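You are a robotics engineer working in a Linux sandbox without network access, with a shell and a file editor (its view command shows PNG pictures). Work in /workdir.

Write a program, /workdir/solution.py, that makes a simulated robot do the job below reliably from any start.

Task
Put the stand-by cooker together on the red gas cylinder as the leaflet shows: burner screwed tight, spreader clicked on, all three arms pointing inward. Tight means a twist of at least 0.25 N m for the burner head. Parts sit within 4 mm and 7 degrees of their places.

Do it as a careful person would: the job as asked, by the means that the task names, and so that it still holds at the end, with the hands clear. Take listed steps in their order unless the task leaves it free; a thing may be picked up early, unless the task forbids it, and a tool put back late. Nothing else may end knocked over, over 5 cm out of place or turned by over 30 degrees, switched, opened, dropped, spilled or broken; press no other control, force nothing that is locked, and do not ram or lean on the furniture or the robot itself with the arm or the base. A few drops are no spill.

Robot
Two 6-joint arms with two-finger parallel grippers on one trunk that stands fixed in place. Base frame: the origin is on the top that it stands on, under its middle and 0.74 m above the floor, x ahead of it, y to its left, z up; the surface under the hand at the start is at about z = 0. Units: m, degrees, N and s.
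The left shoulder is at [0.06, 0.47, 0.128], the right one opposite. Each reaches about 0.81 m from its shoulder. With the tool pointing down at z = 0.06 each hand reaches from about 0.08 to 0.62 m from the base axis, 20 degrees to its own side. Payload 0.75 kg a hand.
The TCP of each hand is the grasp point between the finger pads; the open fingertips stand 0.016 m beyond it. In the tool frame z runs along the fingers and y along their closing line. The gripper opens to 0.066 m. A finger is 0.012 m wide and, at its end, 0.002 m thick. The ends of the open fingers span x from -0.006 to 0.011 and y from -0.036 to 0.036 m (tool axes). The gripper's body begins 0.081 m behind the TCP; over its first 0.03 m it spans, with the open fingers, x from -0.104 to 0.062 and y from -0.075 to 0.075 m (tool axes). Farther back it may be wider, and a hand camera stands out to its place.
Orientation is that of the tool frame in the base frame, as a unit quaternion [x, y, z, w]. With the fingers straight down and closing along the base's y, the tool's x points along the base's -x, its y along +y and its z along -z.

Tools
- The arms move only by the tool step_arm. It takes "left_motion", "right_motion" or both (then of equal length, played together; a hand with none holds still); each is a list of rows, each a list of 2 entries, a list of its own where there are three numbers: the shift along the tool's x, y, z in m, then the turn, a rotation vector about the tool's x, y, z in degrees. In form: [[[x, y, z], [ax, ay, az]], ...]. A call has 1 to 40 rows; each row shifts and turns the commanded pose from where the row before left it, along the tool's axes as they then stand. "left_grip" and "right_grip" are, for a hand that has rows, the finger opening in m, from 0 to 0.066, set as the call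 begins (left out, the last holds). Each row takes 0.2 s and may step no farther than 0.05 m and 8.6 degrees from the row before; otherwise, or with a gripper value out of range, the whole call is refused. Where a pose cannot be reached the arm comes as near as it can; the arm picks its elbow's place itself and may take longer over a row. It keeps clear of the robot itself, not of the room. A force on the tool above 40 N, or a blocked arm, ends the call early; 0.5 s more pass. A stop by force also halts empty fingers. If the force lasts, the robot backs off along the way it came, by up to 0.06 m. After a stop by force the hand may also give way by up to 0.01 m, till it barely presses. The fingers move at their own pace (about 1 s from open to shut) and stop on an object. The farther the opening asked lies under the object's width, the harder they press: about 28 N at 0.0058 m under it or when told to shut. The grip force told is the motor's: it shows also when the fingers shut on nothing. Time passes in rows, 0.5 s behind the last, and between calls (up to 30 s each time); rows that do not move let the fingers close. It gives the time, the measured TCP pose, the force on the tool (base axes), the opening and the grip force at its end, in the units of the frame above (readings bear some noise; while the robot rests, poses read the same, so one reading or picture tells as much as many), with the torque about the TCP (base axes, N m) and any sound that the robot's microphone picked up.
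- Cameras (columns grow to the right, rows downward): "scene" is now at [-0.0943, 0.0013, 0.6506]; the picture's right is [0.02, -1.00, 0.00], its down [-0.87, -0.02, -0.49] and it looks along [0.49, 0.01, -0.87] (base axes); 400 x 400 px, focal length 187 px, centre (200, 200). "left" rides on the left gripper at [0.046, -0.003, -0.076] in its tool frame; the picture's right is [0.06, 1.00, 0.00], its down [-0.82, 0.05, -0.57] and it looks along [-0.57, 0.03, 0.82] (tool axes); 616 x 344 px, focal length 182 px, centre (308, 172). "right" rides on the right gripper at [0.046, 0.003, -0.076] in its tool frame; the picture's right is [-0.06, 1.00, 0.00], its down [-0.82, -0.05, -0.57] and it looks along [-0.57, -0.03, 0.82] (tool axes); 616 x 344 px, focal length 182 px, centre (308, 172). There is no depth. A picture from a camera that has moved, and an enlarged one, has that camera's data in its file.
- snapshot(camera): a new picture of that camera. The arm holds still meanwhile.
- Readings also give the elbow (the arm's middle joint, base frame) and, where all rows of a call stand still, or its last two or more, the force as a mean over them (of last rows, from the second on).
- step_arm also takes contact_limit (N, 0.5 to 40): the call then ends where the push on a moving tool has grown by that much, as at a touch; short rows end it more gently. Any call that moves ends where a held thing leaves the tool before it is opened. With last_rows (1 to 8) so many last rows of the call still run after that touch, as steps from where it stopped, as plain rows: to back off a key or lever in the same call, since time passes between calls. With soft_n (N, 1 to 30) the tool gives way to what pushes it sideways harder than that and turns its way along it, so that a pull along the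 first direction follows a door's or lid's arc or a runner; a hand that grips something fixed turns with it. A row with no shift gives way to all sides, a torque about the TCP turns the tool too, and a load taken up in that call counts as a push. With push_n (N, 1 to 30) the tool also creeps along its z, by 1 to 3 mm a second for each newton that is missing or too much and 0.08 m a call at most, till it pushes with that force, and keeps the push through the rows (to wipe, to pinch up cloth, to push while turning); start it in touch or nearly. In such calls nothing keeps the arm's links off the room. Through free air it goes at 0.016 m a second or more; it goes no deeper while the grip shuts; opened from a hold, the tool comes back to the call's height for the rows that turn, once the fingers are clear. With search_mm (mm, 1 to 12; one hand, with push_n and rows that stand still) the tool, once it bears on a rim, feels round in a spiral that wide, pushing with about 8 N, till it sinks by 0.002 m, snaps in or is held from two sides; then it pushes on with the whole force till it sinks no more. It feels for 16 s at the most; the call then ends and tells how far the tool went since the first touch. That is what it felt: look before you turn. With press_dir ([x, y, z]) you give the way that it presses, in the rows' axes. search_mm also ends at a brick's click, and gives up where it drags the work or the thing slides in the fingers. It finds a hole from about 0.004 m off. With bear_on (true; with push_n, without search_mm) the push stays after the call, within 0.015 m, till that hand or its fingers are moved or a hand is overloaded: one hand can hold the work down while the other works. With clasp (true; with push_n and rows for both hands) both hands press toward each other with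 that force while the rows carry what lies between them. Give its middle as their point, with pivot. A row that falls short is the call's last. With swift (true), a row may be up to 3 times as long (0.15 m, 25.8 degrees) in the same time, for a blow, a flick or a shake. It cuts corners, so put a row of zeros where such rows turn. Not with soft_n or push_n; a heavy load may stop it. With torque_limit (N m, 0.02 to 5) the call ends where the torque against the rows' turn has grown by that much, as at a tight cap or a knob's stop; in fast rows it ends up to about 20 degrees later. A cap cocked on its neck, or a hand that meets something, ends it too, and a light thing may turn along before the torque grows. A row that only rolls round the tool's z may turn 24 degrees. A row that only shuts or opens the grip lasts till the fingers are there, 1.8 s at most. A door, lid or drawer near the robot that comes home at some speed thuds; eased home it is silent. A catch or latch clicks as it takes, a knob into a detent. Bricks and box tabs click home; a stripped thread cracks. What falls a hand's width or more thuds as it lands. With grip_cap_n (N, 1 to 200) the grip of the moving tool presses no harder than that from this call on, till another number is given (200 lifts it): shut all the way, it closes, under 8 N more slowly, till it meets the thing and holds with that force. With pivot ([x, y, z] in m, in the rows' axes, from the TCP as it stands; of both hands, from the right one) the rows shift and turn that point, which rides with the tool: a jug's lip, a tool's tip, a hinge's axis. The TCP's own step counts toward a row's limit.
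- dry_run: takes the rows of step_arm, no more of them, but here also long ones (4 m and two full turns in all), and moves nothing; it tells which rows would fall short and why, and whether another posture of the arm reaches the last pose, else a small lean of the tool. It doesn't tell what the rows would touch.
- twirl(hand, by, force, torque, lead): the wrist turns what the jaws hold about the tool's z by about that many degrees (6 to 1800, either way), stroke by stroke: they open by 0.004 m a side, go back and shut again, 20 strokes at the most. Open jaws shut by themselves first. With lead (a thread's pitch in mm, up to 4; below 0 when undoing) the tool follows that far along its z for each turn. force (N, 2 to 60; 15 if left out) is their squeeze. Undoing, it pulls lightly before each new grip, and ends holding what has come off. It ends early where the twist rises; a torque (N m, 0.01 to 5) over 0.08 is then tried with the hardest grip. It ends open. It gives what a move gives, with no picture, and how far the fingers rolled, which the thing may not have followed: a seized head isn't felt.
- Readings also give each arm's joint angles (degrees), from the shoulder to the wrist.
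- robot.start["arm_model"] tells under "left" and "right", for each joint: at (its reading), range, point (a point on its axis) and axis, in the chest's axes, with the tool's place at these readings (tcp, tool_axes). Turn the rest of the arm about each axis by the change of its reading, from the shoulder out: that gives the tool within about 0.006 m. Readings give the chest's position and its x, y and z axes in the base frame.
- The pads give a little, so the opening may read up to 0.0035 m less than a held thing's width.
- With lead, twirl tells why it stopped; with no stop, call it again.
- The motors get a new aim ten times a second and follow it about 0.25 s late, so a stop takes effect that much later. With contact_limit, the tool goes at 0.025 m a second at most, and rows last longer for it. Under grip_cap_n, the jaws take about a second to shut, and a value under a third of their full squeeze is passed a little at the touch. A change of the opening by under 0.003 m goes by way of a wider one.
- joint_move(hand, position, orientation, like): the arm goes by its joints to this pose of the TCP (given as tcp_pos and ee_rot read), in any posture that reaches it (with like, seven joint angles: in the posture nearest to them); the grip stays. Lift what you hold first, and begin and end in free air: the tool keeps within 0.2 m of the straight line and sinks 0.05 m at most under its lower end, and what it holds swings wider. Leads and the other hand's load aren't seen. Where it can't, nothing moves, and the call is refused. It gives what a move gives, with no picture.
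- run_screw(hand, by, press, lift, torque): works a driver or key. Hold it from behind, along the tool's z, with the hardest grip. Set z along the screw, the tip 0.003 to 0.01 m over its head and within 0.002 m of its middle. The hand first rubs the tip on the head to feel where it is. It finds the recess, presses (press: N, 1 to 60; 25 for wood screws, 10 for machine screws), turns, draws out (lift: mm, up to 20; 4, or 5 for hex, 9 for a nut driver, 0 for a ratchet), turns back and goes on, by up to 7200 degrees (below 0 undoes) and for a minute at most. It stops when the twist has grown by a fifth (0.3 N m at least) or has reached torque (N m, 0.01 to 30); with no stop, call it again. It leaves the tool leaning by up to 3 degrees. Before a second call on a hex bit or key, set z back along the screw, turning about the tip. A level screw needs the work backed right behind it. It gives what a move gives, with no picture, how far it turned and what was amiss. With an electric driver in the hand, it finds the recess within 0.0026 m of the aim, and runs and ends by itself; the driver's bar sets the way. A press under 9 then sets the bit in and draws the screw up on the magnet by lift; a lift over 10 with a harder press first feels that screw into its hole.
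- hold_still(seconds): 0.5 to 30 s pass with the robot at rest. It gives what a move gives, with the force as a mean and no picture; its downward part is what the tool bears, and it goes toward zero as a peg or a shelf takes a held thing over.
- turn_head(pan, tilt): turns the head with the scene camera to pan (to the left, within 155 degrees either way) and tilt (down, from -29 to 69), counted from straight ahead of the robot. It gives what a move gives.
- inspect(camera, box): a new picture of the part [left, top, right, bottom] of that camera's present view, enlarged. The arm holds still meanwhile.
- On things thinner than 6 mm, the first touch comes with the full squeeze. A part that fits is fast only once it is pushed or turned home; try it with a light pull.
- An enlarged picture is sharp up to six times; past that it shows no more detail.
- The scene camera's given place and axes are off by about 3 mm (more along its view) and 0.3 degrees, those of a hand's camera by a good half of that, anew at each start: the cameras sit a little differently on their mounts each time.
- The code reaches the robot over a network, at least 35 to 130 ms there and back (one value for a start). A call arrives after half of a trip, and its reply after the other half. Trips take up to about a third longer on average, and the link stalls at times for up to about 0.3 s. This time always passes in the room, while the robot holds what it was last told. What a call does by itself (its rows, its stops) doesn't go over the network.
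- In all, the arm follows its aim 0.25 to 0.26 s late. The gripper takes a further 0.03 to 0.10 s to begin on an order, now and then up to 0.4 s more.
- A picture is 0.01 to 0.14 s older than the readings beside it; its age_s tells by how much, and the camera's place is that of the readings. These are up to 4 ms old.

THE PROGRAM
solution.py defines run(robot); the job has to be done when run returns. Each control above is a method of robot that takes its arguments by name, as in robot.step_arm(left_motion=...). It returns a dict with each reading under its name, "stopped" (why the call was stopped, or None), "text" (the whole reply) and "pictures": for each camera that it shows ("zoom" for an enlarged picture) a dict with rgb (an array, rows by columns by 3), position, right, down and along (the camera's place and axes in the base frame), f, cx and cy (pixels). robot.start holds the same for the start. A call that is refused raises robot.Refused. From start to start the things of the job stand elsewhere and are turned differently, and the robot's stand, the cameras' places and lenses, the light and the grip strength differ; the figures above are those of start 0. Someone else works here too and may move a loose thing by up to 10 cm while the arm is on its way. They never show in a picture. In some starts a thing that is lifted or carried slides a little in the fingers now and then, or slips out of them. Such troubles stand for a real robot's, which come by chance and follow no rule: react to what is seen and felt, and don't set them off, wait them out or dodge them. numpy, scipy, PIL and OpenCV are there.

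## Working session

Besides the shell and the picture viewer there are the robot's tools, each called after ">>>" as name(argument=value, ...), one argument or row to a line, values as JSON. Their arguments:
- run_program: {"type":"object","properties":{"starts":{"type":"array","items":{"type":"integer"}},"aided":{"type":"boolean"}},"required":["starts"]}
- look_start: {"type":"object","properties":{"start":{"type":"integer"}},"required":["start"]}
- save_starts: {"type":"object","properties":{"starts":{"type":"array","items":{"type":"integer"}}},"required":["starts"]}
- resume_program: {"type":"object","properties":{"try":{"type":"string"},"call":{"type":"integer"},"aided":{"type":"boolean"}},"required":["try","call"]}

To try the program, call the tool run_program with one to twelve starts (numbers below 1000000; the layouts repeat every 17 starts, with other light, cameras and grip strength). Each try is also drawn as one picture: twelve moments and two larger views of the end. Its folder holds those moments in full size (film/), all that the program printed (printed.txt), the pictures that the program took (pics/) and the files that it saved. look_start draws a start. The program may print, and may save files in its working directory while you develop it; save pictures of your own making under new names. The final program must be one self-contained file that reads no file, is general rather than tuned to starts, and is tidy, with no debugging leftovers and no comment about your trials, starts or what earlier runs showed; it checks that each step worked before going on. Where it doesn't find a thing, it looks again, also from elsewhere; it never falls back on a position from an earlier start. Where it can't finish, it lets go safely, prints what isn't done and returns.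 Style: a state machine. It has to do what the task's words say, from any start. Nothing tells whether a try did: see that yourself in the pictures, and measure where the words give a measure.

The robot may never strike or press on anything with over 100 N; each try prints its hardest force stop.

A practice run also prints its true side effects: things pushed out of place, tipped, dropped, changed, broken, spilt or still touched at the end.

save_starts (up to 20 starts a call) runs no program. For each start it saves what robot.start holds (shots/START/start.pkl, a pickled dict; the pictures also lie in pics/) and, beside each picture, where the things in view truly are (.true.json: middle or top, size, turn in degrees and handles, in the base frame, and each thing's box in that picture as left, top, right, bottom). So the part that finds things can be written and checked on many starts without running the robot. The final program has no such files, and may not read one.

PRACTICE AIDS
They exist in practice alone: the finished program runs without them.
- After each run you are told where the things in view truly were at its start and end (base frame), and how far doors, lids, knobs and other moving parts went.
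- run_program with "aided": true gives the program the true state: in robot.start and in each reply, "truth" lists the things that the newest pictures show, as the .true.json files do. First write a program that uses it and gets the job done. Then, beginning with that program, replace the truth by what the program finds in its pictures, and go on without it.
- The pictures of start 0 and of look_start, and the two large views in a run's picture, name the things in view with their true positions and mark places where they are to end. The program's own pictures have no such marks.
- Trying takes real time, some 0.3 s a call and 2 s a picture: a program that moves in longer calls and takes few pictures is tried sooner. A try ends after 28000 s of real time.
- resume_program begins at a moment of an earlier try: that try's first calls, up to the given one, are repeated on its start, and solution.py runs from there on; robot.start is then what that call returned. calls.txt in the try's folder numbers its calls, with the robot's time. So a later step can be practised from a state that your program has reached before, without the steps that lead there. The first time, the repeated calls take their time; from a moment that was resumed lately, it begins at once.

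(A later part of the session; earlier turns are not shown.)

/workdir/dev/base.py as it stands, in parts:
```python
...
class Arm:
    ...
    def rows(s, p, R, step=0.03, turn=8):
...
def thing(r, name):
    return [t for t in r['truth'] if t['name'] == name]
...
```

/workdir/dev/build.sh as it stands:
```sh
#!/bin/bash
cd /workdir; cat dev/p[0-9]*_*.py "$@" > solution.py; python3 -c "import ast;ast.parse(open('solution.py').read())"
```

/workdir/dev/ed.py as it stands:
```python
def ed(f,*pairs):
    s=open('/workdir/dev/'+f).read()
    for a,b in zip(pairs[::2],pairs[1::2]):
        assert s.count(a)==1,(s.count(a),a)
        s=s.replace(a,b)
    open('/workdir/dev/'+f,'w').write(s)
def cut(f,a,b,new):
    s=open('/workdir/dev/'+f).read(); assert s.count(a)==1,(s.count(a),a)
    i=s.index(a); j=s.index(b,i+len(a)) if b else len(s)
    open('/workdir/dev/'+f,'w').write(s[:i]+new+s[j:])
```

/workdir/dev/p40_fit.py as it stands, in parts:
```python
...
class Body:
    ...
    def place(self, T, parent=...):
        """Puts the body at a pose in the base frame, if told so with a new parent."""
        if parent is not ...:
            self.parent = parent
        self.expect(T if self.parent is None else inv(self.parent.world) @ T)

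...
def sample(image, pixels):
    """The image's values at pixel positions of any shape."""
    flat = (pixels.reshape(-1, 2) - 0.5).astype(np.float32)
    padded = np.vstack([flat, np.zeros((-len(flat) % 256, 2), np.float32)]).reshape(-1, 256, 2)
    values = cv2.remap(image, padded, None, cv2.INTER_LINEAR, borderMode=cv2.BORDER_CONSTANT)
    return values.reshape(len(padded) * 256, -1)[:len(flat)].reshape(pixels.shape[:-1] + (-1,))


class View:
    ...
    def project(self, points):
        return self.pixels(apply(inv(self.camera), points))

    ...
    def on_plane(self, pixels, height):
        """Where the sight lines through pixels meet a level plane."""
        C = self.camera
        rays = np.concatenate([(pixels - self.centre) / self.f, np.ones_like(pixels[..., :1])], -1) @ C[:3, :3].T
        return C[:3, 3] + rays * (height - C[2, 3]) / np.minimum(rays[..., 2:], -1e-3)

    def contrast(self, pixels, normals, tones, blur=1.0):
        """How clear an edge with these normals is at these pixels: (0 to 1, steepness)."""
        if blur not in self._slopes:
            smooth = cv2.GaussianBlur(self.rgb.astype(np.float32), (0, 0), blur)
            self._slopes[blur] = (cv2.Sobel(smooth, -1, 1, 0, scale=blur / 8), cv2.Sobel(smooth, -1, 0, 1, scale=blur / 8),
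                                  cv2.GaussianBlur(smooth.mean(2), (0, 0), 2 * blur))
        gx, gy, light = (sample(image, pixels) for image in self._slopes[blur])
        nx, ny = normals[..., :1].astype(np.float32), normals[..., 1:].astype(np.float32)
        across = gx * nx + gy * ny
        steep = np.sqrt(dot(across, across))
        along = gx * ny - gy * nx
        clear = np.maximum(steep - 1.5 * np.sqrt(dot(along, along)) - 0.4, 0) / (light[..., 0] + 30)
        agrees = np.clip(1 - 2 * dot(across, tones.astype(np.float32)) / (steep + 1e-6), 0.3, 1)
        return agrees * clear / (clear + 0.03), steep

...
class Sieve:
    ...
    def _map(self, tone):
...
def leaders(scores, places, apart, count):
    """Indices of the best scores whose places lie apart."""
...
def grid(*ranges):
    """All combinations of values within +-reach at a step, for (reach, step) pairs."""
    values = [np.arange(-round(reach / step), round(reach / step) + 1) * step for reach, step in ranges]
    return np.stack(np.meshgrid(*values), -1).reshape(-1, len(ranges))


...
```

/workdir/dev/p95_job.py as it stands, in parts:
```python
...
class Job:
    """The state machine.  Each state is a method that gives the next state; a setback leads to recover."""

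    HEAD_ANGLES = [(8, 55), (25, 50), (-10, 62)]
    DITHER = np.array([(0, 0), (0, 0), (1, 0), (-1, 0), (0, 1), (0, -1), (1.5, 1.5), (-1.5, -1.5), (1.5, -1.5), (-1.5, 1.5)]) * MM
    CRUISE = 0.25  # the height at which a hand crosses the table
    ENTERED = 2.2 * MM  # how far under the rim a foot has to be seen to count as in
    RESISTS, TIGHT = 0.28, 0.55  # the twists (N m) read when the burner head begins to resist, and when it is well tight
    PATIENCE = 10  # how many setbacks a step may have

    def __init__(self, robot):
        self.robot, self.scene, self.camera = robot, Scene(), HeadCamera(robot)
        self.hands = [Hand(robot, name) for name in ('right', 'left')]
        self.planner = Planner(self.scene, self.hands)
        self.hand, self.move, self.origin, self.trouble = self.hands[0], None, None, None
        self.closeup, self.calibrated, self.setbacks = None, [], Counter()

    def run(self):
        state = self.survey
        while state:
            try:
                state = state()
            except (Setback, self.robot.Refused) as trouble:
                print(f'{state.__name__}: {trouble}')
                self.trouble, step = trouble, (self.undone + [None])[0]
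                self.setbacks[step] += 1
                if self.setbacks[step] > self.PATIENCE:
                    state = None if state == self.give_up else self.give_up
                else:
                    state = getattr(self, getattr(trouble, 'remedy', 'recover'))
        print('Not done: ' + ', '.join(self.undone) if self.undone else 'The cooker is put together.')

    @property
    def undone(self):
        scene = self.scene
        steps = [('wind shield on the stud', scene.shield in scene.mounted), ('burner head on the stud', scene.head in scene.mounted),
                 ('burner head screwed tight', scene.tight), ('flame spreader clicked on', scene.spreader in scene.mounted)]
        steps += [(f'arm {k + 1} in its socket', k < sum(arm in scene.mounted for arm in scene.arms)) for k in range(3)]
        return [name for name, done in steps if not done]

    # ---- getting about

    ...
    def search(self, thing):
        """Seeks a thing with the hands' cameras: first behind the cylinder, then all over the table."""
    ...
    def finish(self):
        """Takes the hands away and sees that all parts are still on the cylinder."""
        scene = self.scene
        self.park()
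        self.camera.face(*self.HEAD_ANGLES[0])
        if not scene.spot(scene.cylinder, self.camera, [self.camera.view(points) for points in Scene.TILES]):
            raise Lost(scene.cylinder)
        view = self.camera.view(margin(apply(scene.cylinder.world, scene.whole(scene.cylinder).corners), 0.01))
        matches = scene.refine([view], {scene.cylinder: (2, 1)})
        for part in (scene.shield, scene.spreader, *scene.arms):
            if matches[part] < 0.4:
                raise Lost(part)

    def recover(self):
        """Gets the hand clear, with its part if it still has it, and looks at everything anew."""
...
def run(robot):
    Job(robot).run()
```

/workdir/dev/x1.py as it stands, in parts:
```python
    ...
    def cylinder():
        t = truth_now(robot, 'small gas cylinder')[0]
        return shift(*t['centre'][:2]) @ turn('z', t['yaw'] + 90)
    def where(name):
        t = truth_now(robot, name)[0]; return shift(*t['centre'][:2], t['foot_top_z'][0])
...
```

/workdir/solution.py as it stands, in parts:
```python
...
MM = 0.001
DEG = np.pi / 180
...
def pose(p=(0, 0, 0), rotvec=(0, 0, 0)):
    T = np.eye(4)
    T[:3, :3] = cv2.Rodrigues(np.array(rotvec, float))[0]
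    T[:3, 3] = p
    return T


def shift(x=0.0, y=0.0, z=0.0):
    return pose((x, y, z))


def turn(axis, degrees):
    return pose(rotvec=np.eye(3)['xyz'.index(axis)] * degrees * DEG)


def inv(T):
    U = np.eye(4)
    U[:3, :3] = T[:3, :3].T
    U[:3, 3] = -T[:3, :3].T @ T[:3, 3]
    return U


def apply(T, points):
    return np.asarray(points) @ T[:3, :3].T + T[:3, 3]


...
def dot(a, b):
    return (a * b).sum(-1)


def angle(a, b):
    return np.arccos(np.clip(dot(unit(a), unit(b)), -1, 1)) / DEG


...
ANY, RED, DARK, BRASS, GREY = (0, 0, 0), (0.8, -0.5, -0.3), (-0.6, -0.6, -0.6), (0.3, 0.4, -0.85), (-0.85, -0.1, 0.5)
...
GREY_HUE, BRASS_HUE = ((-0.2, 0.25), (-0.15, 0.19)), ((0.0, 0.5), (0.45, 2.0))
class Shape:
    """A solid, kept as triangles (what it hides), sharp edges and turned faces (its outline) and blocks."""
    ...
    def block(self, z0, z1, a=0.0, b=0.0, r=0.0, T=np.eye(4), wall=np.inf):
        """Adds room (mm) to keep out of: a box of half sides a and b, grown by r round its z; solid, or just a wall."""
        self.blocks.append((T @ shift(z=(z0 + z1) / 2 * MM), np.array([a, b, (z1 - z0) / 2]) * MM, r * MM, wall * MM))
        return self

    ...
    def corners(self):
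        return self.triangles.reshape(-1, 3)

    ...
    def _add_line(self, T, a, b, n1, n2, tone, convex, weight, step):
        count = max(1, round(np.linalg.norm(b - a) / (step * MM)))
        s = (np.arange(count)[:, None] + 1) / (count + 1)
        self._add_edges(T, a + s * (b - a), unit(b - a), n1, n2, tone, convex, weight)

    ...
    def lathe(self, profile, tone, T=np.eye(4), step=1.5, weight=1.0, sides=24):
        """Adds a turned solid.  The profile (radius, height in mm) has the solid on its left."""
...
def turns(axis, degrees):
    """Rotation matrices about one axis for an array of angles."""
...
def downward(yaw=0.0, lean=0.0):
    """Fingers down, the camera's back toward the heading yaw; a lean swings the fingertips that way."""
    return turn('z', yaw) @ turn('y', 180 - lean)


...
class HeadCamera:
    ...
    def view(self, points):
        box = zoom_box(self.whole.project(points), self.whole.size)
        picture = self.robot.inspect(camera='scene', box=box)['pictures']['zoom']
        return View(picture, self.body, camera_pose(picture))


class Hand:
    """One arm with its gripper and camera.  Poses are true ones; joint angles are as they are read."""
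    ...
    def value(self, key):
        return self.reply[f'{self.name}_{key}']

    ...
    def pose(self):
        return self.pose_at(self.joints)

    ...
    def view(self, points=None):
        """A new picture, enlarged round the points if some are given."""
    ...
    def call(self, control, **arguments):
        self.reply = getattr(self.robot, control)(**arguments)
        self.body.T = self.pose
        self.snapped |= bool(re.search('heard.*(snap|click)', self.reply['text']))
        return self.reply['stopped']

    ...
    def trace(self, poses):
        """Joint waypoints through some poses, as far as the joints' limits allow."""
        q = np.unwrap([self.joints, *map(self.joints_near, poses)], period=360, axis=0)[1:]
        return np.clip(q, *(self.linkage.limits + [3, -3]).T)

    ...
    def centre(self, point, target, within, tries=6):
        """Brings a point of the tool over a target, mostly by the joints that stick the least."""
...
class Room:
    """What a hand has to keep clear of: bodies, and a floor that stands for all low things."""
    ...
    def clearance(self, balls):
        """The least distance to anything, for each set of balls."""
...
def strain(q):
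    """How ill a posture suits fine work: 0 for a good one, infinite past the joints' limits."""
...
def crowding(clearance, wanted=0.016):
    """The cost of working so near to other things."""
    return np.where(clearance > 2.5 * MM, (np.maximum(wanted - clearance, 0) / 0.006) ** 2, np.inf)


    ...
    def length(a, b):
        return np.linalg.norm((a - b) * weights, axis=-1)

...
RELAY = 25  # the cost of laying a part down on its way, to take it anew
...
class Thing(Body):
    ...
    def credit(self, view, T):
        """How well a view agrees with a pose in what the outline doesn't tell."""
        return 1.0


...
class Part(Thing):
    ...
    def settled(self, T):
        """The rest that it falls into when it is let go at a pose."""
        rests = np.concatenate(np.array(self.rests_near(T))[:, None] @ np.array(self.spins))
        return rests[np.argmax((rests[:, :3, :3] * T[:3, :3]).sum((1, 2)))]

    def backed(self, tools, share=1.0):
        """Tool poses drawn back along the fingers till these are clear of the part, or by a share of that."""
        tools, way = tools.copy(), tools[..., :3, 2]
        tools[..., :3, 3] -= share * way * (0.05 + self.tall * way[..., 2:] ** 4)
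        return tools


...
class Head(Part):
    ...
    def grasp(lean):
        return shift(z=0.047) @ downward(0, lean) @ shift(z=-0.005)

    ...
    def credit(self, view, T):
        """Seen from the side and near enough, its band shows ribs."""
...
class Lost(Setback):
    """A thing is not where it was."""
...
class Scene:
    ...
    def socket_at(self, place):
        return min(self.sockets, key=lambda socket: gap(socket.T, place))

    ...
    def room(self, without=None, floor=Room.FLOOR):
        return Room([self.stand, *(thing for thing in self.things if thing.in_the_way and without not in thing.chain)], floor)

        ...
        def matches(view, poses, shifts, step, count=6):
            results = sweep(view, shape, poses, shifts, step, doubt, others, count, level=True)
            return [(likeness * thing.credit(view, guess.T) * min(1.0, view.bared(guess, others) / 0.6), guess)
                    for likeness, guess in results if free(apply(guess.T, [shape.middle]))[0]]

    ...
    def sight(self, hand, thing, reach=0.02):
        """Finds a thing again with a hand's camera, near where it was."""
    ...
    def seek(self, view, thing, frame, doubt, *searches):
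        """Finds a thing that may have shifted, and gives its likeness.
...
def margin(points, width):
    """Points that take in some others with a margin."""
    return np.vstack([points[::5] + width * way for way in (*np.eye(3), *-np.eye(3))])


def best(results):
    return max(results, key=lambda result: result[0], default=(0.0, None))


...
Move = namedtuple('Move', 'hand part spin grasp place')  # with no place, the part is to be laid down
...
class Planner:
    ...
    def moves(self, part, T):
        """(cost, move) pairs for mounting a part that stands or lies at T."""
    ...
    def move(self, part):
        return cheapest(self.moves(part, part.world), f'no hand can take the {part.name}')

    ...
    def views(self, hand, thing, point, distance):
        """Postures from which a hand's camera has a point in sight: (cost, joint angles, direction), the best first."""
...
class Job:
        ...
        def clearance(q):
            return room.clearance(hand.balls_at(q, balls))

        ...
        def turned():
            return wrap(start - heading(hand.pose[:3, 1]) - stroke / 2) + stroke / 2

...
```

```bash
cd /workdir; for r in 033 034 035 036 037 038 039; do echo "run $r: $(ls -d runs/${r}_* | wc -l) tries, complete $(grep -l '^END \[\]' runs/${r}_*/log.txt | wc -l)"; done; grep -H -B0 -E '^!!.*(held thing|no longer held)' runs/0[23][0-9]_*/log.txt | cut -d: -f1 | uniq | while read f; do python3 - "$f" <<'E'
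import sys,re
f=sys.argv[1]; last=''; out=[]
for l in open(f):
    if l.startswith('== pick'): last=' '.join(l.split('real=')[1].split()[1:4])
    if l.startswith('!!') and re.search('held thing|no longer held',l): out.append(l.split()[1]+':'+last)
    if l.startswith('END'): out.append('OK' if l.startswith('END []') else 'FAIL')
print(f.split('/')[1], out)
E
done
```

```text
run 033: 1 tries, complete 1
run 034: 1 tries, complete 0
run 035: 12 tries, complete 10
run 036: 2 tries, complete 0
run 037: 12 tries, complete 12
run 038: 12 tries, complete 12
run 039: 12 tries, complete 12
029_start4 ['carry:left flame spreader', 'FAIL']
030_start214 ['lift:left flame spreader', 'OK']
031_start232 ['lay:right pot support', 'give_up:right pot support', 'FAIL']
032_start224 ['lift:left burner head', 'FAIL']
032_start238 ['carry:left flame spreader', 'FAIL']
032_start240 ['lift:left flame spreader', 'OK']
034_start224 ['lift:left burner head', 'FAIL']
035_start256 ['lift:left burner head', 'OK']
035_start265 ['carry:right pot support', 'FAIL']
037_start278 ['carry:left flame spreader', 'OK']
037_start284 ['lift:left wind shield', 'carry:left flame spreader', 'OK']
037_start284 ['lift:left wind shield', 'carry:left flame spreader', 'OK']
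038_start307 ['carry:left flame spreader', 'OK']grep: runs/036_*/log.txt: No such file or directory
Traceback (most recent call last):
  File "<stdin>", line 3, in <module>
FileNotFoundError: [Errno 2] No such file or directory: '--'
Traceback (most recent call last):
  File "<stdin>", line 3, in <module>
FileNotFoundError: [Errno 2] No such file or directory: '--'
Traceback (most recent call last):
  File "<stdin>", line 3, in <module>
FileNotFoundError: [Errno 2] No such file or directory: '--'
Traceback (most recent call last):
  File "<stdin>", line 3, in <module>
FileNotFoundError: [Errno 2] No such file or directory: '--'
Traceback (most recent call last):
  File "<stdin>", line 3, in <module>
FileNotFoundError: [Errno 2] No such file or directory: '--'
Traceback (most recent call last):
  File "<stdin>", line 3, in <module>
FileNotFoundError: [Errno 2] No such file or directory: '--'
Traceback (most recent call last):
  File "<stdin>", line 3, in <module>
FileNotFoundError: [Errno 2] No such file or directory: '--'
Traceback (most recent call last):
  File "<stdin>", line 3, in <module>
FileNotFoundError: [Errno 2] No such file or directory: '--'
Traceback (most recent call last):
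  File "<stdin>", line 3, in <module>
FileNotFoundError: [Errno 2] No such file or directory: '--'
Traceback (most recent call last):
  File "<stdin>", line 3, in <module>
FileNotFoundError: [Errno 2] No such file or directory: '--'
Traceback (most recent call last):
  File "<stdin>", line 3, in <module>
FileNotFoundError: [Errno 2] No such file or directory: '--'
Traceback (most recent call last):
  File "<stdin>", line 3, in <module>
FileNotFoundError: [Errno 2] No such file or directory: '--'
```

```bash
cd /workdir/dev; cat p[0-9]*_*.py | awk '{n=length($0); if(n>120)a++; if(n>130)b++; if(n>140)c++} END{print a,b,c}'; python3 -m pyflakes --version 2>&1 | head -1; python3 -m black --version 2>&1 | head -1; python3 - <<'E'
import ast,re,glob,collections
src=''.join(open(f).read() for f in sorted(glob.glob('p[0-9]*_*.py')))
t=ast.parse(src)
names=collections.Counter(re.findall(r'[A-Za-z_]\w*',src))
for n in ast.walk(t):
    if isinstance(n,(ast.FunctionDef,ast.ClassDef)) and names[n.name]<2: print('unused def',n.name)
    if isinstance(n,ast.Name) and isinstance(n.ctx,ast.Store) and names[n.id]<2: print('unused var',n.id)
    if isinstance(n,ast.Attribute) and isinstance(n.ctx,ast.Store) and names[n.attr]<2: print('unused attr',n.attr)
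    if isinstance(n,ast.alias) and names[n.name]<2: print('unused import',n.name)
for f in ast.walk(t):
    if isinstance(f,ast.FunctionDef):
        st={n.id for n in ast.walk(f) if isinstance(n,ast.Name) and isinstance(n.ctx,ast.Store)}|{a.arg for a in f.args.args}
        ld={n.id for n in ast.walk(f) if isinstance(n,ast.Name) and isinstance(n.ctx,ast.Load)}
        u=st-ld-{'_','self'}
        if u: print(f.name,u)
E
cat ed.py
```

```text
67 17 3
python3.13: No module named pyflakes
python3.13: No module named black
unused import numpy
unused def on_plane
credit {'T', 'view'}
def ed(f,*pairs):
    s=open('/workdir/dev/'+f).read()
    for a,b in zip(pairs[::2],pairs[1::2]):
        assert s.count(a)==1,(s.count(a),a)
        s=s.replace(a,b)
    open('/workdir/dev/'+f,'w').write(s)
def cut(f,a,b,new):
    s=open('/workdir/dev/'+f).read(); assert s.count(a)==1,(s.count(a),a)
    i=s.index(a); j=s.index(b,i+len(a)) if b else len(s)
    open('/workdir/dev/'+f,'w').write(s[:i]+new+s[j:])
```

```bash
cd /workdir/dev; grep -n on_plane *.py | cut -c1-60; awk 'length($0)>120 {print FILENAME":"FNR": "$0}' p[0-9]*_*.py | sed 's/^p\([0-9]*\)_[a-z]*.py/\1/'
```

```text
p40_fit.py:81:    def on_plane(self, pixels, height):
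20:106:                 self._add_line(T, low[i], high[i], normals[i - 1], normals[i], tone, along[i] @ normals[i - 1] < 0, weight, step)
30:25:     s = Shape(BRASS_HUE).lathe([(0, 7), (4.5, 7), (4.5, 0), (20.4, 0), (20.4, 8.7)], BRASS, weight=0.5).block(0, 12, r=22)
30:36:     s.edges = np.repeat(s.edges, np.where(top | (heights < 0.1 * MM), 4, 1), 0)  # the short ends alone tell how far it has slid
30:73:     root = [(20, 4, 26, -36), (-19, 4, 23, -37), (27, 5, 29, -42), (27, 5, 29, -52), (-26, 5, 29, -52), (20, 6, 27, -72), (-20, 6, 27, -72)]
30:82:     levels = [(16, -3, 8, 2), (3, -7, 11, 6), (-10, -10, 14, 11), (-23, -14, 17, 16), (-37, -19, 20, 23), (-50, -26, 27, 29), (-68, -20, 20, 27)]
40:91:             self._slopes[blur] = (cv2.Sobel(smooth, -1, 1, 0, scale=blur / 8), cv2.Sobel(smooth, -1, 0, 1, scale=blur / 8),
40:150:         return (np.minimum(2 * clear, 1) * np.exp(-0.5 * (offsets / width) ** 2)).max(1) @ weights / max(weights.sum(), enough)
40:190:     free = list(dict.fromkeys(b for view, body in sightings for b in body.chain + view.carrier.chain if b.doubt is not None))
40:202:             found.append((view, body, rows, normals, dot(pixels, normals)[:, None] + offsets, clear, width, np.hypot(1.0, 0.3 * scale)))
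40:218:                         J[:, 6 * k:6 * k + 6] = sign * np.c_[slope @ W[:3, :3], np.cross(points - W[:3, 3], slope) @ W[:3, :3]]
40:241:             clear = np.array([self.view.contrast(pixels, np.array([np.cos(a), np.sin(a)]), np.array(tone))[0] for a in ways])
40:254:         u, v = (np.clip((points[:, k, None] + shifts[:, k]) * scale + self.view.centre[k] + 1, 0, self.view.size[k] + 1).astype(int)
40:256:         return sum(row[9] * self._map(tuple(row[6:9]))[ways[i], u[i], v[i]] for i, row in enumerate(rows)) / rows[:, 9].sum()
40:277:     Gives the best few as (likeness, fitted body), the best first.  With level, the doubt's mm are along the base's axes."""
40:288:     cells = np.unique(np.round(wide * (shifts - shifts.mean(0)) / (0.4 * depth)), axis=0, return_inverse=True)[1].ravel()
40:299:     marks = np.array([apply(T, shape.middle + np.diag(shape.corners.max(0) - shape.middle)) for T in poses])[k] + shifts[i, None]
50:39:         T[..., :3, :3] = forearm @ turns('x', self.side * q[3]) @ turns('y', q[4]) @ turns('x', self.side * q[5]) @ turns('y', 90)
50:53:         shoulder = (np.arctan2(out, d[..., 2]) - np.arctan2(self.fore * np.sin(bend), self.upper + self.fore * np.cos(bend))) / DEG - self.crook
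50:55:         W = np.swapaxes(turns('z', waist) @ turns('y', shoulder + elbow - 90), -1, -2) @ T[..., :3, :3] @ turns('y', -90)
50:57:                          self.side * np.arctan2(W[..., 1, 0], -W[..., 2, 0]) / DEG, np.arccos(np.clip(W[..., 0, 0], -1, 1)) / DEG,
60:49:     LAGS = np.array([[-0.1, -1.7, -0.75, -0.25, -0.3, -0.2], [0.2, -0.4, 0.3, 0.25, 0.3, 0.2]])  # aim less reading, going down and up
60:184:         self.call('joint_move', hand=self.name, position=self.aim[:3, 3].tolist(), like=list(self.value('joint angles')),
70:31:     excess = [(65 - elbow) / 18, (pitch - 112) / 8, (35 - pitch) / 10, (np.abs(roll) - 65) / 25, (np.abs(spin) - 150) / 15]
70:32:     allowed = ((elbow > Hand.STRETCHED) & (elbow < 150) & (shoulder > -75) & (shoulder < 85) & (pitch > 12) & (pitch < 123)
70:59:         needed = np.minimum(np.minimum(ends[0] + 0.15 * length(q, start), ends[1] + 0.15 * length(q, goal)) - 3 * MM, margin)
70:67:         vias = start + shares * (goal - start) + spread * (dice.normal(size=(160, 6)) * [8, 10, 12, 8, 12, 10] - [0, 14, 0, 0, 0, 0])
70:72:         pairs = sorted(itertools.product(firsts, lasts), key=lambda p: length(start, p[0]) + length(*p) + length(p[1], goal))
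80:132:     grasps = [((lean / 20) ** 2, shift(-0.055, 0, 0.028) @ downward(90, lean) @ shift(z=-0.008)) for lean in range(-30, 31, 10)]
80:141:     rests += [turn('z', a) @ shift(z=0.001) @ turn('y', 165) @ shift(z=-0.063) @ turn('z', a) for a in range(0, 360, 30)]
80:151:         grasps = [(((lean - 15) / 25) ** 2 if abs(lean) < 75 else RELAY, self.grasp(lean)) for lean in range(-110, 111, 10)]
80:160:         light = sample(view.rgb, view.project(apply(T, np.stack([26 * np.cos(phi), 26 * np.sin(phi), z], -1) * MM))).mean(-1)
80:189:     # By its flat sides; by its edges, clear of its bar; by the fingertips if it lies.  The camera keeps its foot in sight.
80:192:     grasps += [(cost, shift(z=height * MM) @ downward(yaw, lean) @ shift(7 * MM)) for yaw in (-90, 90) for cost, height, lean in
80:194:     grasps += [(4, shift(z=0.054) @ downward(yaw, lean) @ shift(z=-0.013)) for yaw in (-90, 90) for lean in (58, 64, 70)]
80:245:         return next((arm for arm in self.arms if arm.parent is base and np.linalg.norm((arm.T - T)[:2, 3]) < 0.02), None)
80:269:         return Room([self.stand, *(thing for thing in self.things if thing.in_the_way and without not in thing.chain)], floor)
80:303:                 chosen = leaders([likeness - 0.5 * thing.sure for likeness, _ in results] or [0], middles, 0.02, thing.tries // 3)
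80:338:         likeness, guess = best((likeness * thing.credit(view, guess.T) - min(angle(guess.T[:3, 2], thing.T[:3, 2]), 25) / 600, guess)
80:387:         slides, shifts = ((grid((reach, MM), (part.slide / 2 + 0.004, MM)) + [0, part.slide / 2 - 0.004]) @ [across, down]
80:390:         return self.seek(view, part, grasp, ((1.5, 0.4, 1.5), (0.7, 2, 0.7)), (poses, slides, 0.001), (poses, shifts, 0.005))
80:396:         return self.seek(view, part, np.eye(4), (1, 1), ([middle], grid((0.002, MM), (0.002, MM), (depth + 0.002, MM)), 0))
90:74:         grasps = np.array([shift(z=part.crown) @ downward(15 * k, lean) @ shift(-0.003, 0, -0.0165) for k, lean in enumerate(leans)])
90:77:                    zip(self.cost(hand, [tools, part.backed(tools)], [1, 0.1], room, 0.02, 6 * MM) + (leans / 15) ** 2, grasps)]
90:89:         costs = self.cost(hand, [tools], [0.3], self.scene.room(), part.parting) + np.abs(q - last) @ [3, 3, 3, 1, 1, 0.3] / 50
90:96:         places += [shift(0.2 + x, 0.13 + y, 0.03) for x, y in grid((0.08, 0.04), (0.16, 0.04))]  # for a hand that lies nearly level
90:108:         costs += crowding(self.scene.room(floor=-1).clearance(middles[:, None] * [1, 1, 0, 0] + [0, 0, 0.01, 0]) - 0.04, 0.01)
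90:110:         sequels = [min(4 * RELAY, *(cost for cost, _ in self.moves(part, part.settled(tools[k] @ part.T)))) for k in unlike]
90:124:         ends = {k for k in held if abs(arms[k].T[1, 3]) > 0.02}  # the holder, with no other arm in it, tends to cling to these
90:144:         """The best way to turn the mounted head: a hand, a grasp, and the headings at which a stroke begins and ends."""
90:151:             costs = 0.3 * self.cost(hand, [tools, shift(z=0.03) @ tools], [1, 0.01], self.scene.room(head), head.opening)
90:156:                     options.append((costs[run].mean() + lean / 8 + 25 / count, (hand, grasp, headings[run][0], headings[run][-1])))
95:7:     DITHER = np.array([(0, 0), (0, 0), (1, 0), (-1, 0), (0, 1), (0, -1), (1.5, 1.5), (-1.5, -1.5), (1.5, -1.5), (-1.5, 1.5)]) * MM
95:10:     RESISTS, TIGHT = 0.28, 0.55  # the twists (N m) read when the burner head begins to resist, and when it is well tight
95:38:         steps = [('wind shield on the stud', scene.shield in scene.mounted), ('burner head on the stud', scene.head in scene.mounted),
95:39:                  ('burner head screwed tight', scene.tight), ('flame spreader clicked on', scene.spreader in scene.mounted)]
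95:46:         """Takes the working hand, with what it holds, through free air to a posture; to a low one it comes from above."""
95:48:         carried = [np.pad(apply(part.T, part.shape.skin), ((0, 0), (0, 1))) for part in self.scene.held if part.parent is hand.body]
95:56:         if end[2, 3] + 0.06 < self.CRUISE < hand.pose[2, 3] + 0.02 and np.isfinite(strain(over)) and clearance(over[None])[0] > 0.02:
95:116:                 chosen.append(max(options, key=lambda o: min([np.linalg.norm(o[1] - c[1]) for c in chosen], default=0) / 30 - o[0]))
95:129:             options = [(o[0] + 3 * (1 - o[2][2]), (hand, o[1])) for hand in self.hands for o in self.planner.views(hand, thing, np.array(point), 0.26)]
95:255:         mouth, socket = apply(scene.cylinder.world @ self.move.place, [[0, 0, part.entry]]), scene.socket_at(self.move.place)
95:256:         overview, self.closeup = hand.view(margin(apply(part.world, part.shape.corners), 0.04)), hand.view(margin(mouth, 0.03))
95:272:             target = apply(self.scene.cylinder.world @ self.move.place, [*spot, part.entry]) + sinking / sinking[2] * height
95:302:             error = 0.8 * sight[:2] / min(sight[2], -0.7 * np.linalg.norm(sight)) * np.clip(-depth - 0.3 * MM, 0, 2 * MM)
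95:354:         part.place(self.scene.cylinder.world @ place @ shift(z=height if part is self.scene.head else part.seat), self.scene.cylinder)
95:418:         return self.hand.trace([C @ shift(z=lead * (Head.pitch * a / 360 - MM)) @ turn('z', a) @ inv(C) @ start for a in swings])
95:421:         """Turns the gripped head by one stroke, or till it resists; gives the twist that it met and the angle turned."""
```

```bash
cd /workdir/dev; cat > /tmp/wrap.py <<'E'
import glob
R = {
(20,106): '''                convex = along[i] @ normals[i - 1] < 0
                self._add_line(T, low[i], high[i], normals[i - 1], normals[i], tone, convex, weight, step)''',
(30,25): '''    s = Shape(BRASS_HUE).lathe([(0, 7), (4.5, 7), (4.5, 0), (20.4, 0), (20.4, 8.7)], BRASS, weight=0.5)''',
(30,26): '''    return s.lathe([(0, 8.7), (21.9, 8.7), (21.9, 11.6), (0, 11.6)], BRASS).block(0, 12, r=22)''',
(30,36): '''    ends = top | (heights < 0.1 * MM)  # these short edges alone tell how far it has slid, so they count fourfold
    s.edges = np.repeat(s.edges, np.where(ends, 4, 1), 0)''',
(30,73): '''    root = [(20, 4, 26, -36), (-19, 4, 23, -37), (27, 5, 29, -42), (27, 5, 29, -52), (-26, 5, 29, -52),
            (20, 6, 27, -72), (-20, 6, 27, -72)]''',
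(30,82): '''    levels = [(16, -3, 8, 2), (3, -7, 11, 6), (-10, -10, 14, 11), (-23, -14, 17, 16), (-37, -19, 20, 23),
              (-50, -26, 27, 29), (-68, -20, 20, 27)]''',
(40,91): '''            self._slopes[blur] = (cv2.Sobel(smooth, -1, 1, 0, scale=blur / 8),
                                  cv2.Sobel(smooth, -1, 0, 1, scale=blur / 8),''',
(40,150): '''        hits = (np.minimum(2 * clear, 1) * np.exp(-0.5 * (offsets / width) ** 2)).max(1)
        return hits @ weights / max(weights.sum(), enough)''',
(40,190): '''    involved = [b for view, body in sightings for b in body.chain + view.carrier.chain]
    free = [b for b in dict.fromkeys(involved) if b.doubt is not None]''',
(40,202): '''            targets, noise = dot(pixels, normals)[:, None] + offsets, np.hypot(1.0, 0.3 * scale)
            found.append((view, body, rows, normals, targets, clear, width, noise))''',
(40,218): '''                        moments = np.cross(points - W[:3, 3], slope)
                        J[:, 6 * k:6 * k + 6] = sign * np.c_[slope @ W[:3, :3], moments @ W[:3, :3]]''',
(40,241): '''            clear = np.array([self.view.contrast(pixels, np.array([np.cos(a), np.sin(a)]), np.array(tone))[0]
                              for a in ways])''',
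(40,254): '''        u, v = (np.clip((points[:, k, None] + shifts[:, k]) * scale + self.view.centre[k] + 1,
                        0, self.view.size[k] + 1).astype(int) for k in (0, 1))''',
(40,255): None,
(40,256): '''        total = sum(row[9] * self._map(tuple(row[6:9]))[ways[i], u[i], v[i]] for i, row in enumerate(rows))
        return total / rows[:, 9].sum()''',
(40,277): '''    Gives the best few as (likeness, fitted body), the best first.
    With level, the doubt's mm are along the base's axes."""''',
(40,288): '''    cells = np.round(wide * (shifts - shifts.mean(0)) / (0.4 * depth))
    cells = np.unique(cells, axis=0, return_inverse=True)[1].ravel()''',
(40,299): '''    tips = shape.middle + np.diag(shape.corners.max(0) - shape.middle)
    marks = np.array([apply(T, tips) for T in poses])[k] + shifts[i, None]''',
(50,39): '''        hand = forearm @ turns('x', self.side * q[3]) @ turns('y', q[4]) @ turns('x', self.side * q[5])
        T[..., :3, :3] = hand @ turns('y', 90)''',
(50,53): '''        rise = np.arctan2(self.fore * np.sin(bend), self.upper + self.fore * np.cos(bend))
        shoulder = (np.arctan2(out, d[..., 2]) - rise) / DEG - self.crook''',
(50,55): '''        forearm = turns('z', waist) @ turns('y', shoulder + elbow - 90)
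        W = np.swapaxes(forearm, -1, -2) @ T[..., :3, :3] @ turns('y', -90)''',
(50,57): '''                         self.side * np.arctan2(W[..., 1, 0], -W[..., 2, 0]) / DEG,
                         np.arccos(np.clip(W[..., 0, 0], -1, 1)) / DEG,''',
(60,49): '''    LAGS = np.array([[-0.1, -1.7, -0.75, -0.25, -0.3, -0.2],  # each joint's aim less its reading, going down
                     [0.2, -0.4, 0.3, 0.25, 0.3, 0.2]])  # and going up''',
(60,184): '''        self.call('joint_move', hand=self.name, like=list(self.value('joint angles')),
                  position=self.aim[:3, 3].tolist(),''',
(70,31): '''    excess = [(65 - elbow) / 18, (pitch - 112) / 8, (35 - pitch) / 10,
              (np.abs(roll) - 65) / 25, (np.abs(spin) - 150) / 15]''',
(70,32): '''    allowed = ((elbow > Hand.STRETCHED) & (elbow < 150) & (shoulder > -75) & (shoulder < 85)
               & (pitch > 12) & (pitch < 123) & (np.abs(roll) < 125) & (np.abs(spin) < 171))''',
(70,33): None,
(70,59): '''        allowed = np.minimum(ends[0] + 0.15 * length(q, start), ends[1] + 0.15 * length(q, goal))
        needed = np.minimum(allowed - 3 * MM, margin)''',
(70,67): '''        detours = dice.normal(size=(160, 6)) * [8, 10, 12, 8, 12, 10] - [0, 14, 0, 0, 0, 0]
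        vias = start + shares * (goal - start) + spread * detours''',
(70,72): '''        pairs = sorted(itertools.product(firsts, lasts),
                       key=lambda p: length(start, p[0]) + length(*p) + length(p[1], goal))''',
(80,132): '''    grasps = [((lean / 20) ** 2, shift(-0.055, 0, 0.028) @ downward(90, lean) @ shift(z=-0.008))
              for lean in range(-30, 31, 10)]''',
(80,141): '''    rests += [turn('z', a) @ shift(z=0.001) @ turn('y', 165) @ shift(z=-0.063) @ turn('z', a)
              for a in range(0, 360, 30)]''',
(80,151): '''        grasps = [(((lean - 15) / 25) ** 2 if abs(lean) < 75 else RELAY, self.grasp(lean))
                  for lean in range(-110, 111, 10)]''',
(80,160): '''        band = apply(T, np.stack([26 * np.cos(phi), 26 * np.sin(phi), z], -1) * MM)
        light = sample(view.rgb, view.project(band)).mean(-1)''',
(80,189): '''    # By its flat sides; by its edges, clear of its bar; by the fingertips if it lies.  Its foot stays in sight.''',
(80,192): '''    grasps += [(cost, shift(z=height * MM) @ downward(yaw, lean) @ shift(7 * MM))
               for yaw in (-90, 90) for cost, height, lean in''',
(80,194): '''    grasps += [(4, shift(z=0.054) @ downward(yaw, lean) @ shift(z=-0.013))
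               for yaw in (-90, 90) for lean in (58, 64, 70)]''',
(80,245): '''        there = (arm for arm in self.arms if arm.parent is base and np.linalg.norm((arm.T - T)[:2, 3]) < 0.02)
        return next(there, None)''',
(80,269): '''        things = [thing for thing in self.things if thing.in_the_way and without not in thing.chain]
        return Room([self.stand, *things], floor)''',
(80,303): '''                merits = [likeness - 0.5 * thing.sure for likeness, _ in results]
                chosen = leaders(merits or [0], middles, 0.02, thing.tries // 3)''',
(80,338): '''        tilts = [min(angle(guess.T[:3, 2], thing.T[:3, 2]), 25) for _, guess in results]
        likeness, guess = best((likeness * thing.credit(view, guess.T) - tilt / 600, guess)
                               for (likeness, guess), tilt in zip(results, tilts))''',
(80,339): None,
(80,387): '''        drops = [grid((reach, MM), (part.slide / 2 + 0.004, MM)) + [0, part.slide / 2 - 0.004] for reach in (0, 0.008)]
        slides, shifts = (drop @ [across, down] for drop in drops)''',
(80,388): None,
(80,390): '''        doubt = ((1.5, 0.4, 1.5), (0.7, 2, 0.7))
        return self.seek(view, part, grasp, doubt, (poses, slides, 0.001), (poses, shifts, 0.005))''',
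(80,396): '''        shifts = grid((0.002, MM), (0.002, MM), (depth + 0.002, MM))
        return self.seek(view, part, np.eye(4), (1, 1), ([middle], shifts, 0))''',
(90,74): '''        grasps = np.array([shift(z=part.crown) @ downward(15 * k, lean) @ shift(-0.003, 0, -0.0165)
                           for k, lean in enumerate(leans)])''',
(90,76): '''        options = []
        for hand in self.hands:
            costs = self.cost(hand, [tools, part.backed(tools)], [1, 0.1], room, 0.02, 6 * MM) + (leans / 15) ** 2
            options += [(cost, Move(hand, part, np.eye(4), grasp, place)) for cost, grasp in zip(costs, grasps)]''',
(90,77): None,
(90,89): '''        costs = self.cost(hand, [tools], [0.3], self.scene.room(), part.parting)
        costs += np.abs(q - last) @ [3, 3, 3, 1, 1, 0.3] / 50''',
(90,96): '''        places += [shift(0.2 + x, 0.13 + y, 0.03) for x, y in grid((0.08, 0.04), (0.16, 0.04))]  # for a level hand''',
(90,108): '''        spots = middles[:, None] * [1, 1, 0, 0] + [0, 0, 0.01, 0]
        costs += crowding(self.scene.room(floor=-1).clearance(spots) - 0.04, 0.01)''',
(90,110): '''        sequels = [min(4 * RELAY, *(cost for cost, _ in self.moves(part, part.settled(tools[k] @ part.T))))
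                   for k in unlike]''',
(90,124): '''        ends = {k for k in held if abs(arms[k].T[1, 3]) > 0.02}  # the holder tips up easily with the last arm at an end''',
(90,144): '''        """The best way to turn the mounted head: a hand, a grasp, and the headings where a stroke begins and ends."""''',
(90,151): '''            costs = 0.3 * self.cost(hand, [tools, shift(z=0.03) @ tools], [1, 0.01], room, head.opening)''',
(90,145): '''        head, room, options = self.scene.head, self.scene.room(self.scene.head), []''',
(90,156): '''                    cost = costs[run].mean() + lean / 8 + 25 / count
                    options.append((cost, (hand, grasp, headings[run][0], headings[run][-1])))''',
(95,7): '''    DITHER = np.array([(0, 0), (0, 0), (1, 0), (-1, 0), (0, 1), (0, -1),
                       (1.5, 1.5), (-1.5, -1.5), (1.5, -1.5), (-1.5, 1.5)]) * MM  # where a foot is tried, in turn''',
(95,10): '''    RESISTS, TIGHT = 0.28, 0.55  # the twists (N m) read when the burner head begins to resist, and when it is tight''',
(95,38): '''        steps = [('wind shield on the stud', scene.shield in scene.mounted),
                 ('burner head on the stud', scene.head in scene.mounted),''',
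(95,39): '''                 ('burner head screwed tight', scene.tight),
                 ('flame spreader clicked on', scene.spreader in scene.mounted)]''',
(95,46): '''        """Takes the working hand, with what it holds, through free air to a posture; to a low one from above."""''',
(95,48): '''        carried = [np.pad(apply(part.T, part.shape.skin), ((0, 0), (0, 1)))
                   for part in self.scene.held if part.parent is hand.body]''',
(95,56): '''        descends = end[2, 3] + 0.06 < self.CRUISE < hand.pose[2, 3] + 0.02
        if descends and np.isfinite(strain(over)) and clearance(over[None])[0] > 0.02:''',
(95,116): '''                novelty = [min([np.linalg.norm(q - other) for _, other, _ in chosen], default=0) for _, q, _ in options]
                chosen.append(options[np.argmax([new / 30 - cost for new, (cost, _, _) in zip(novelty, options)])])''',
(95,129): '''            options = [(cost + 3 * (1 - way[2]), (hand, q)) for hand in self.hands
                       for cost, q, way in self.planner.views(hand, thing, np.array(point), 0.26)]''',
(95,255): '''        mouth = apply(scene.cylinder.world @ self.move.place, [[0, 0, part.entry]])
        socket = scene.socket_at(self.move.place)''',
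(95,256): '''        overview = hand.view(margin(apply(part.world, part.shape.corners), 0.04))
        self.closeup = hand.view(margin(mouth, 0.03))''',
(95,272): '''            mouth = apply(self.scene.cylinder.world @ self.move.place, [*spot, part.entry])
            target = mouth + sinking / sinking[2] * height''',
(95,302): '''            stopped_above = np.clip(-depth - 0.3 * MM, 0, 2 * MM)
            error = 0.8 * sight[:2] / min(sight[2], -0.7 * np.linalg.norm(sight)) * stopped_above''',
(95,354): '''        seat = shift(z=height if part is self.scene.head else part.seat)
        part.place(self.scene.cylinder.world @ place @ seat, self.scene.cylinder)''',
(95,418): '''        screws = [shift(z=lead * (Head.pitch * a / 360 - MM)) @ turn('z', a) for a in swings]
        return self.hand.trace([C @ T @ inv(C) @ start for T in screws])''',
(95,421): '''        """Turns the gripped head by one stroke, or till it resists; gives the twist met and the angle turned."""''',
}
for f in sorted(glob.glob('p[0-9]*_*.py')):
    k=int(f[1:3]); out=[]
    for n,l in enumerate(open(f).read().split('\n'),1):
        r=R.get((k,n),l)
        if r is not None: out.append(r)
    open(f,'w').write('\n'.join(out))
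E
python3 /tmp/wrap.py; python3 - <<'E'
from ed import *
cut('p40_fit.py','    def on_plane(','    def contrast(','')
E
awk 'length($0)>120 {print FILENAME":"FNR": "$0}' p[0-9]*_*.py; for f in p[0-9]*_*.py; do diff old/r039/$f $f | grep '^<' | awk 'length($0)<=122' | cut -c1-150; done; tail -c 200 p40_fit.py | cat -A | tail -3; ./build.sh xlog.py 2>&1 | tail -1; cd ..; dev/build.sh dev/xlog.py; grep -n -B3 '^# -----' solution.py | grep -v '^--' | cut -c1-60 | awk -F'[-:]' '$2!=""' | head -30
```

```text
<     return s.lathe([(0, 8.7), (21.9, 8.7), (21.9, 11.6), (0, 11.6)], BRASS)
<     def on_plane(self, pixels, height):
<         """Where the sight lines through pixels meet a level plane."""
<         C = self.camera
<         rays = np.concatenate([(pixels - self.centre) / self.f, np.ones_like(pixels[..., :1])], -1) @ C[:3, :3].T
<         return C[:3, 3] + rays * (height - C[2, 3]) / np.minimum(rays[..., 2:], -1e-3)
< 
<                 for k in (0, 1))
<                & (np.abs(roll) < 125) & (np.abs(spin) < 171))
<                                for likeness, guess in results)
<                           for reach in (0, 0.008))
<         options = [(cost, Move(hand, part, np.eye(4), grasp, place)) for hand in self.hands for cost, grasp in
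<         head, options = self.scene.head, []
    body.doubt = doubt$
    score, hand.T = max(results, key=lambda result: result[0], default=(0.0, start))$
    return score$
cat: xlog.py: No such file or directory
19-UP = np.array([0.0, 0.0, 1.0])
22:# -------------------------------------------------------
95-    return T
98:# -------------------------------------------------------
362-    return np.array(fingers + rail + cameras + [(0, 0, z
365:# ------------------------------------------------------
587-                b.T = b.T @ pose(d[:3], d[3:])
590:# ------------------------------------------------------
692-    body.doubt = doubt
693-    score, hand.T = max(results, key=lambda result: resu
694-    return score
695:# ------------------------------------------------------
756-                         self.side * np.arctan2(W[..., 0
759:# ------------------------------------------------------
1025-            raise Setback(f'the {self.name} hand was st
1028:# -----------------------------------------------------
1117:# -----------------------------------------------------
1567-    return max(results, key=lambda result: result[0], d
1570:# -----------------------------------------------------
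1750-    return choice
1753:# -----------------------------------------------------
```

```bash
cd /workdir/dev; python3 - <<'E'
from ed import *
cut('p95_job.py','    def run(self):\n        state = self.survey','    @property\n    def undone', '''    def run(self):
        state = self.survey
        while state:
            try:
                state = state()
            except (Setback, self.robot.Refused, *self.MISFITS) as trouble:
                print(f'{state.__name__}: {trouble}')
                state = self.remedy(trouble)
        print('Not done: ' + ', '.join(self.undone) if self.undone else 'The cooker is put together.')

    def remedy(self, trouble):
        """The state that deals with a setback; a step that has had too many of them is given up."""
        self.trouble, step = trouble, self.undone[0]
        self.setbacks[step] += 1
        if self.setbacks[step] <= self.PATIENCE:
            return getattr(self, getattr(trouble, 'remedy', 'recover'))
        return self.give_up if self.setbacks[step] <= self.PATIENCE + 3 else None

''')
ed('p95_job.py',
'''    PATIENCE = 10  # how many setbacks a step may have
''','''    PATIENCE = 10  # how many setbacks a step may have
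    MISFITS = (ArithmeticError, LookupError, ValueError, cv2.error)  # what a fit to a useless picture may raise
''',
'''        self.closeup, self.calibrated, self.setbacks = None, [], Counter()''','''        self.closeup, self.calibrated, self.setbacks, self.approved = None, [], Counter(), False''',
'''        return [name for name, done in steps if not done]''','''        steps += [('last look at the cooker', self.approved)]
        return [name for name, done in steps if not done]''',
'''            if matches[part] < 0.4:
                raise Lost(part)
''','''            if matches[part] < 0.4:
                raise Lost(part)
        self.approved = True
''')
open('build.sh','w').write('''#!/bin/bash
cd /workdir; python3 - "$@" <<'P'
import glob, re, sys, ast
s = ''.join(open(f).read().rstrip('\\n') + '\\n\\n\\n' for f in sorted(glob.glob('dev/p[0-9]*_*.py')) + sys.argv[1:])
s = re.sub(r'\\n{4,}', '\\n\\n\\n', s).rstrip('\\n') + '\\n'
ast.parse(s); open('solution.py', 'w').write(s)
P
''')
E
cd ..; dev/build.sh dev/xlog.py; awk 'length($0)>120' dev/p[0-9]*_*.py; cat dev/tp.sh; head -30 dev/t_plan.py; cat dev/base.py | head -20
```

```text
python3 t_plan.py 0 1 2 3 4 5 6 7 8 > /tmp/a.txt 2>&1 & python3 t_plan.py 9 10 11 12 13 14 15 16 > /tmp/b.txt 2>&1; wait; cat /tmp/a.txt /tmp/b.txt | grep -v 'leaflet True'
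from all import *
from t_reach import truth
import time, types, glob as _g
def mkscene(n):
    T=truth(n); sc=Scene()
    c=T['small gas cylinder'][0]; sc.cylinder.expect(shift(*c['centre'][:2])@turn('z',c['yaw']+90))
    ho=T['arm holder'][0]; sc.holder.expect(shift(*ho['centre'][:2])@turn('z',ho['yaw']+180)@shift(-0.014))
    d=pickle.load(open(_g.glob(f'/workdir/runs/*_start{170+n}/data.pkl')[0],'rb')); cam=types.SimpleNamespace(body=Body(Shape(),np.eye(4)))
    cam.whole=View(d['whole'],cam.body,camera_pose(d['whole'])); cam.view=lambda p:cam.whole; ok=sc.spot(sc.leaflet,cam,[cam.whole]); print('  leaflet',ok,sc.leaflet.T[:2,3],heading(sc.leaflet.T[:3,0]).round())
    sc.spot(sc.tray,cam,[cam.whole])
    for name,p in(('wind shield',sc.shield),('burner head',sc.head),('flame spreader',sc.spreader)):
        t=T[name][0]
        p.expect(shift(*t['centre'][:2],t['foot_top_z'][0]))
        if p is sc.head and t['tilt']>40: p.expect(shift(*t['centre'][:2],0.024)@turn('z',{2:60,3:80}[n])@turn('y',78)@shift(z=-.0315))
    for t in sc.things[:6]: t.known=True
    return sc
def desc(h,T): 
    q=h.joints_for(T); return f"e{q[2]:.0f} r{q[3]:.0f} p{q[4]:.0f}"
if __name__=='__main__':
  for n in map(int,sys.argv[1:]):
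    robot=types.SimpleNamespace(start=start(n)); hands=[Hand(robot,h) for h in('left','right')]
    sc=mkscene(n); P=Planner(sc,hands); o=[]; t0=time.time()
    def lean(G): return f"{angle(G[:3,2],-UP)*np.sign(G[2,0]*-1):.0f}"
    for k in range(9):
        part=[p for p in (sc.shield,sc.head,sc.spreader,*sc.arms) if p not in sc.mounted][:1]
        if not part: break
        part=part[0]
        try: m=P.arm_move() if isinstance(part,Arm) else P.move(part)
        except Setback as e: o.append(str(e)); 
        else:
import numpy as np, json, pickle
from scipy.spatial.transform import Rotation as Rot
from PIL import Image
np.set_printoptions(precision=4, suppress=True, linewidth=160)

def proj(pic, P):
    d = np.asarray(P, float) - pic['position']
    z = d @ pic['along']
    return np.stack([pic['cx'] + pic['f'] * (d @ pic['right']) / z, pic['cy'] + pic['f'] * (d @ pic['down']) / z], -1)

def down(yaw, pitch=0):
    return Rot.from_euler('z', yaw, degrees=True) * Rot.from_quat([0, 1, 0, 0]) * Rot.from_euler('y', pitch, degrees=True)

class Arm:
    def __init__(s, robot, hand):
        s.robot, s.hand = robot, hand
        r = robot.start
        s.p = np.array(r[hand + '_tcp_pos']); s.R = Rot.from_quat(r[hand + '_ee_rot'])
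    def rows(s, p, R, step=0.03, turn=8):
        p = np.array(p, float)
```

```bash
cd /workdir/dev; cat all.py | head -5; timeout 500 python3 t_plan.py 1 3 2>&1 | tail -8 | cut -c1-400; mkdir -p old/r040; cp p[0-9]*.py xlog.py old/r040/
```

```text
import sys; sys.path.insert(0,'/workdir/dev')
from util import *
from util import grid as gridpic
import glob as _g
for _f in sorted(_g.glob('/workdir/dev/p[0-9]*_*.py')): exec(compile(open(_f).read(),_f,'exec'))
  leaflet True [0.5015 0.2165] -2.0
1 lsh> L0 [e142 r0 p49>e84 r-0 p89] lhe> L10 [e123 r-12 p54>e78 r7 p86] TURN l L0 320 e73 r-0 p92 lsp> L0 [e130 r0 p47>e67 r-0 p98] lF2>1 L0 [e61 r1 p80>e63 r0 p97] rW0>2 L50 [e104 r49 p79>e37 r-16 p52] rF1>0 L40 [e130 r-44 p19>e54 r23 p62] 3s
  leaflet True [ 0.5683 -0.0024] 0.0
3 lsh> L-10 [e126 r-8 p42>e62 r9 p90] lhe> L50 [e70 r31 p83>e70 r-50 p77] TURN l L16 140 e39 r-16 p100 lsp> L20 [e77 r12 p83>e58 r-0 p80] rE2>0 L42 [e120 r-46 p67>e64 r32 p62] rW0>1 L42 [e82 r27 p99>e63 r-33 p64] rF1>2 L10 [e116 r5 p53>e71 r-0 p84] 3s
```

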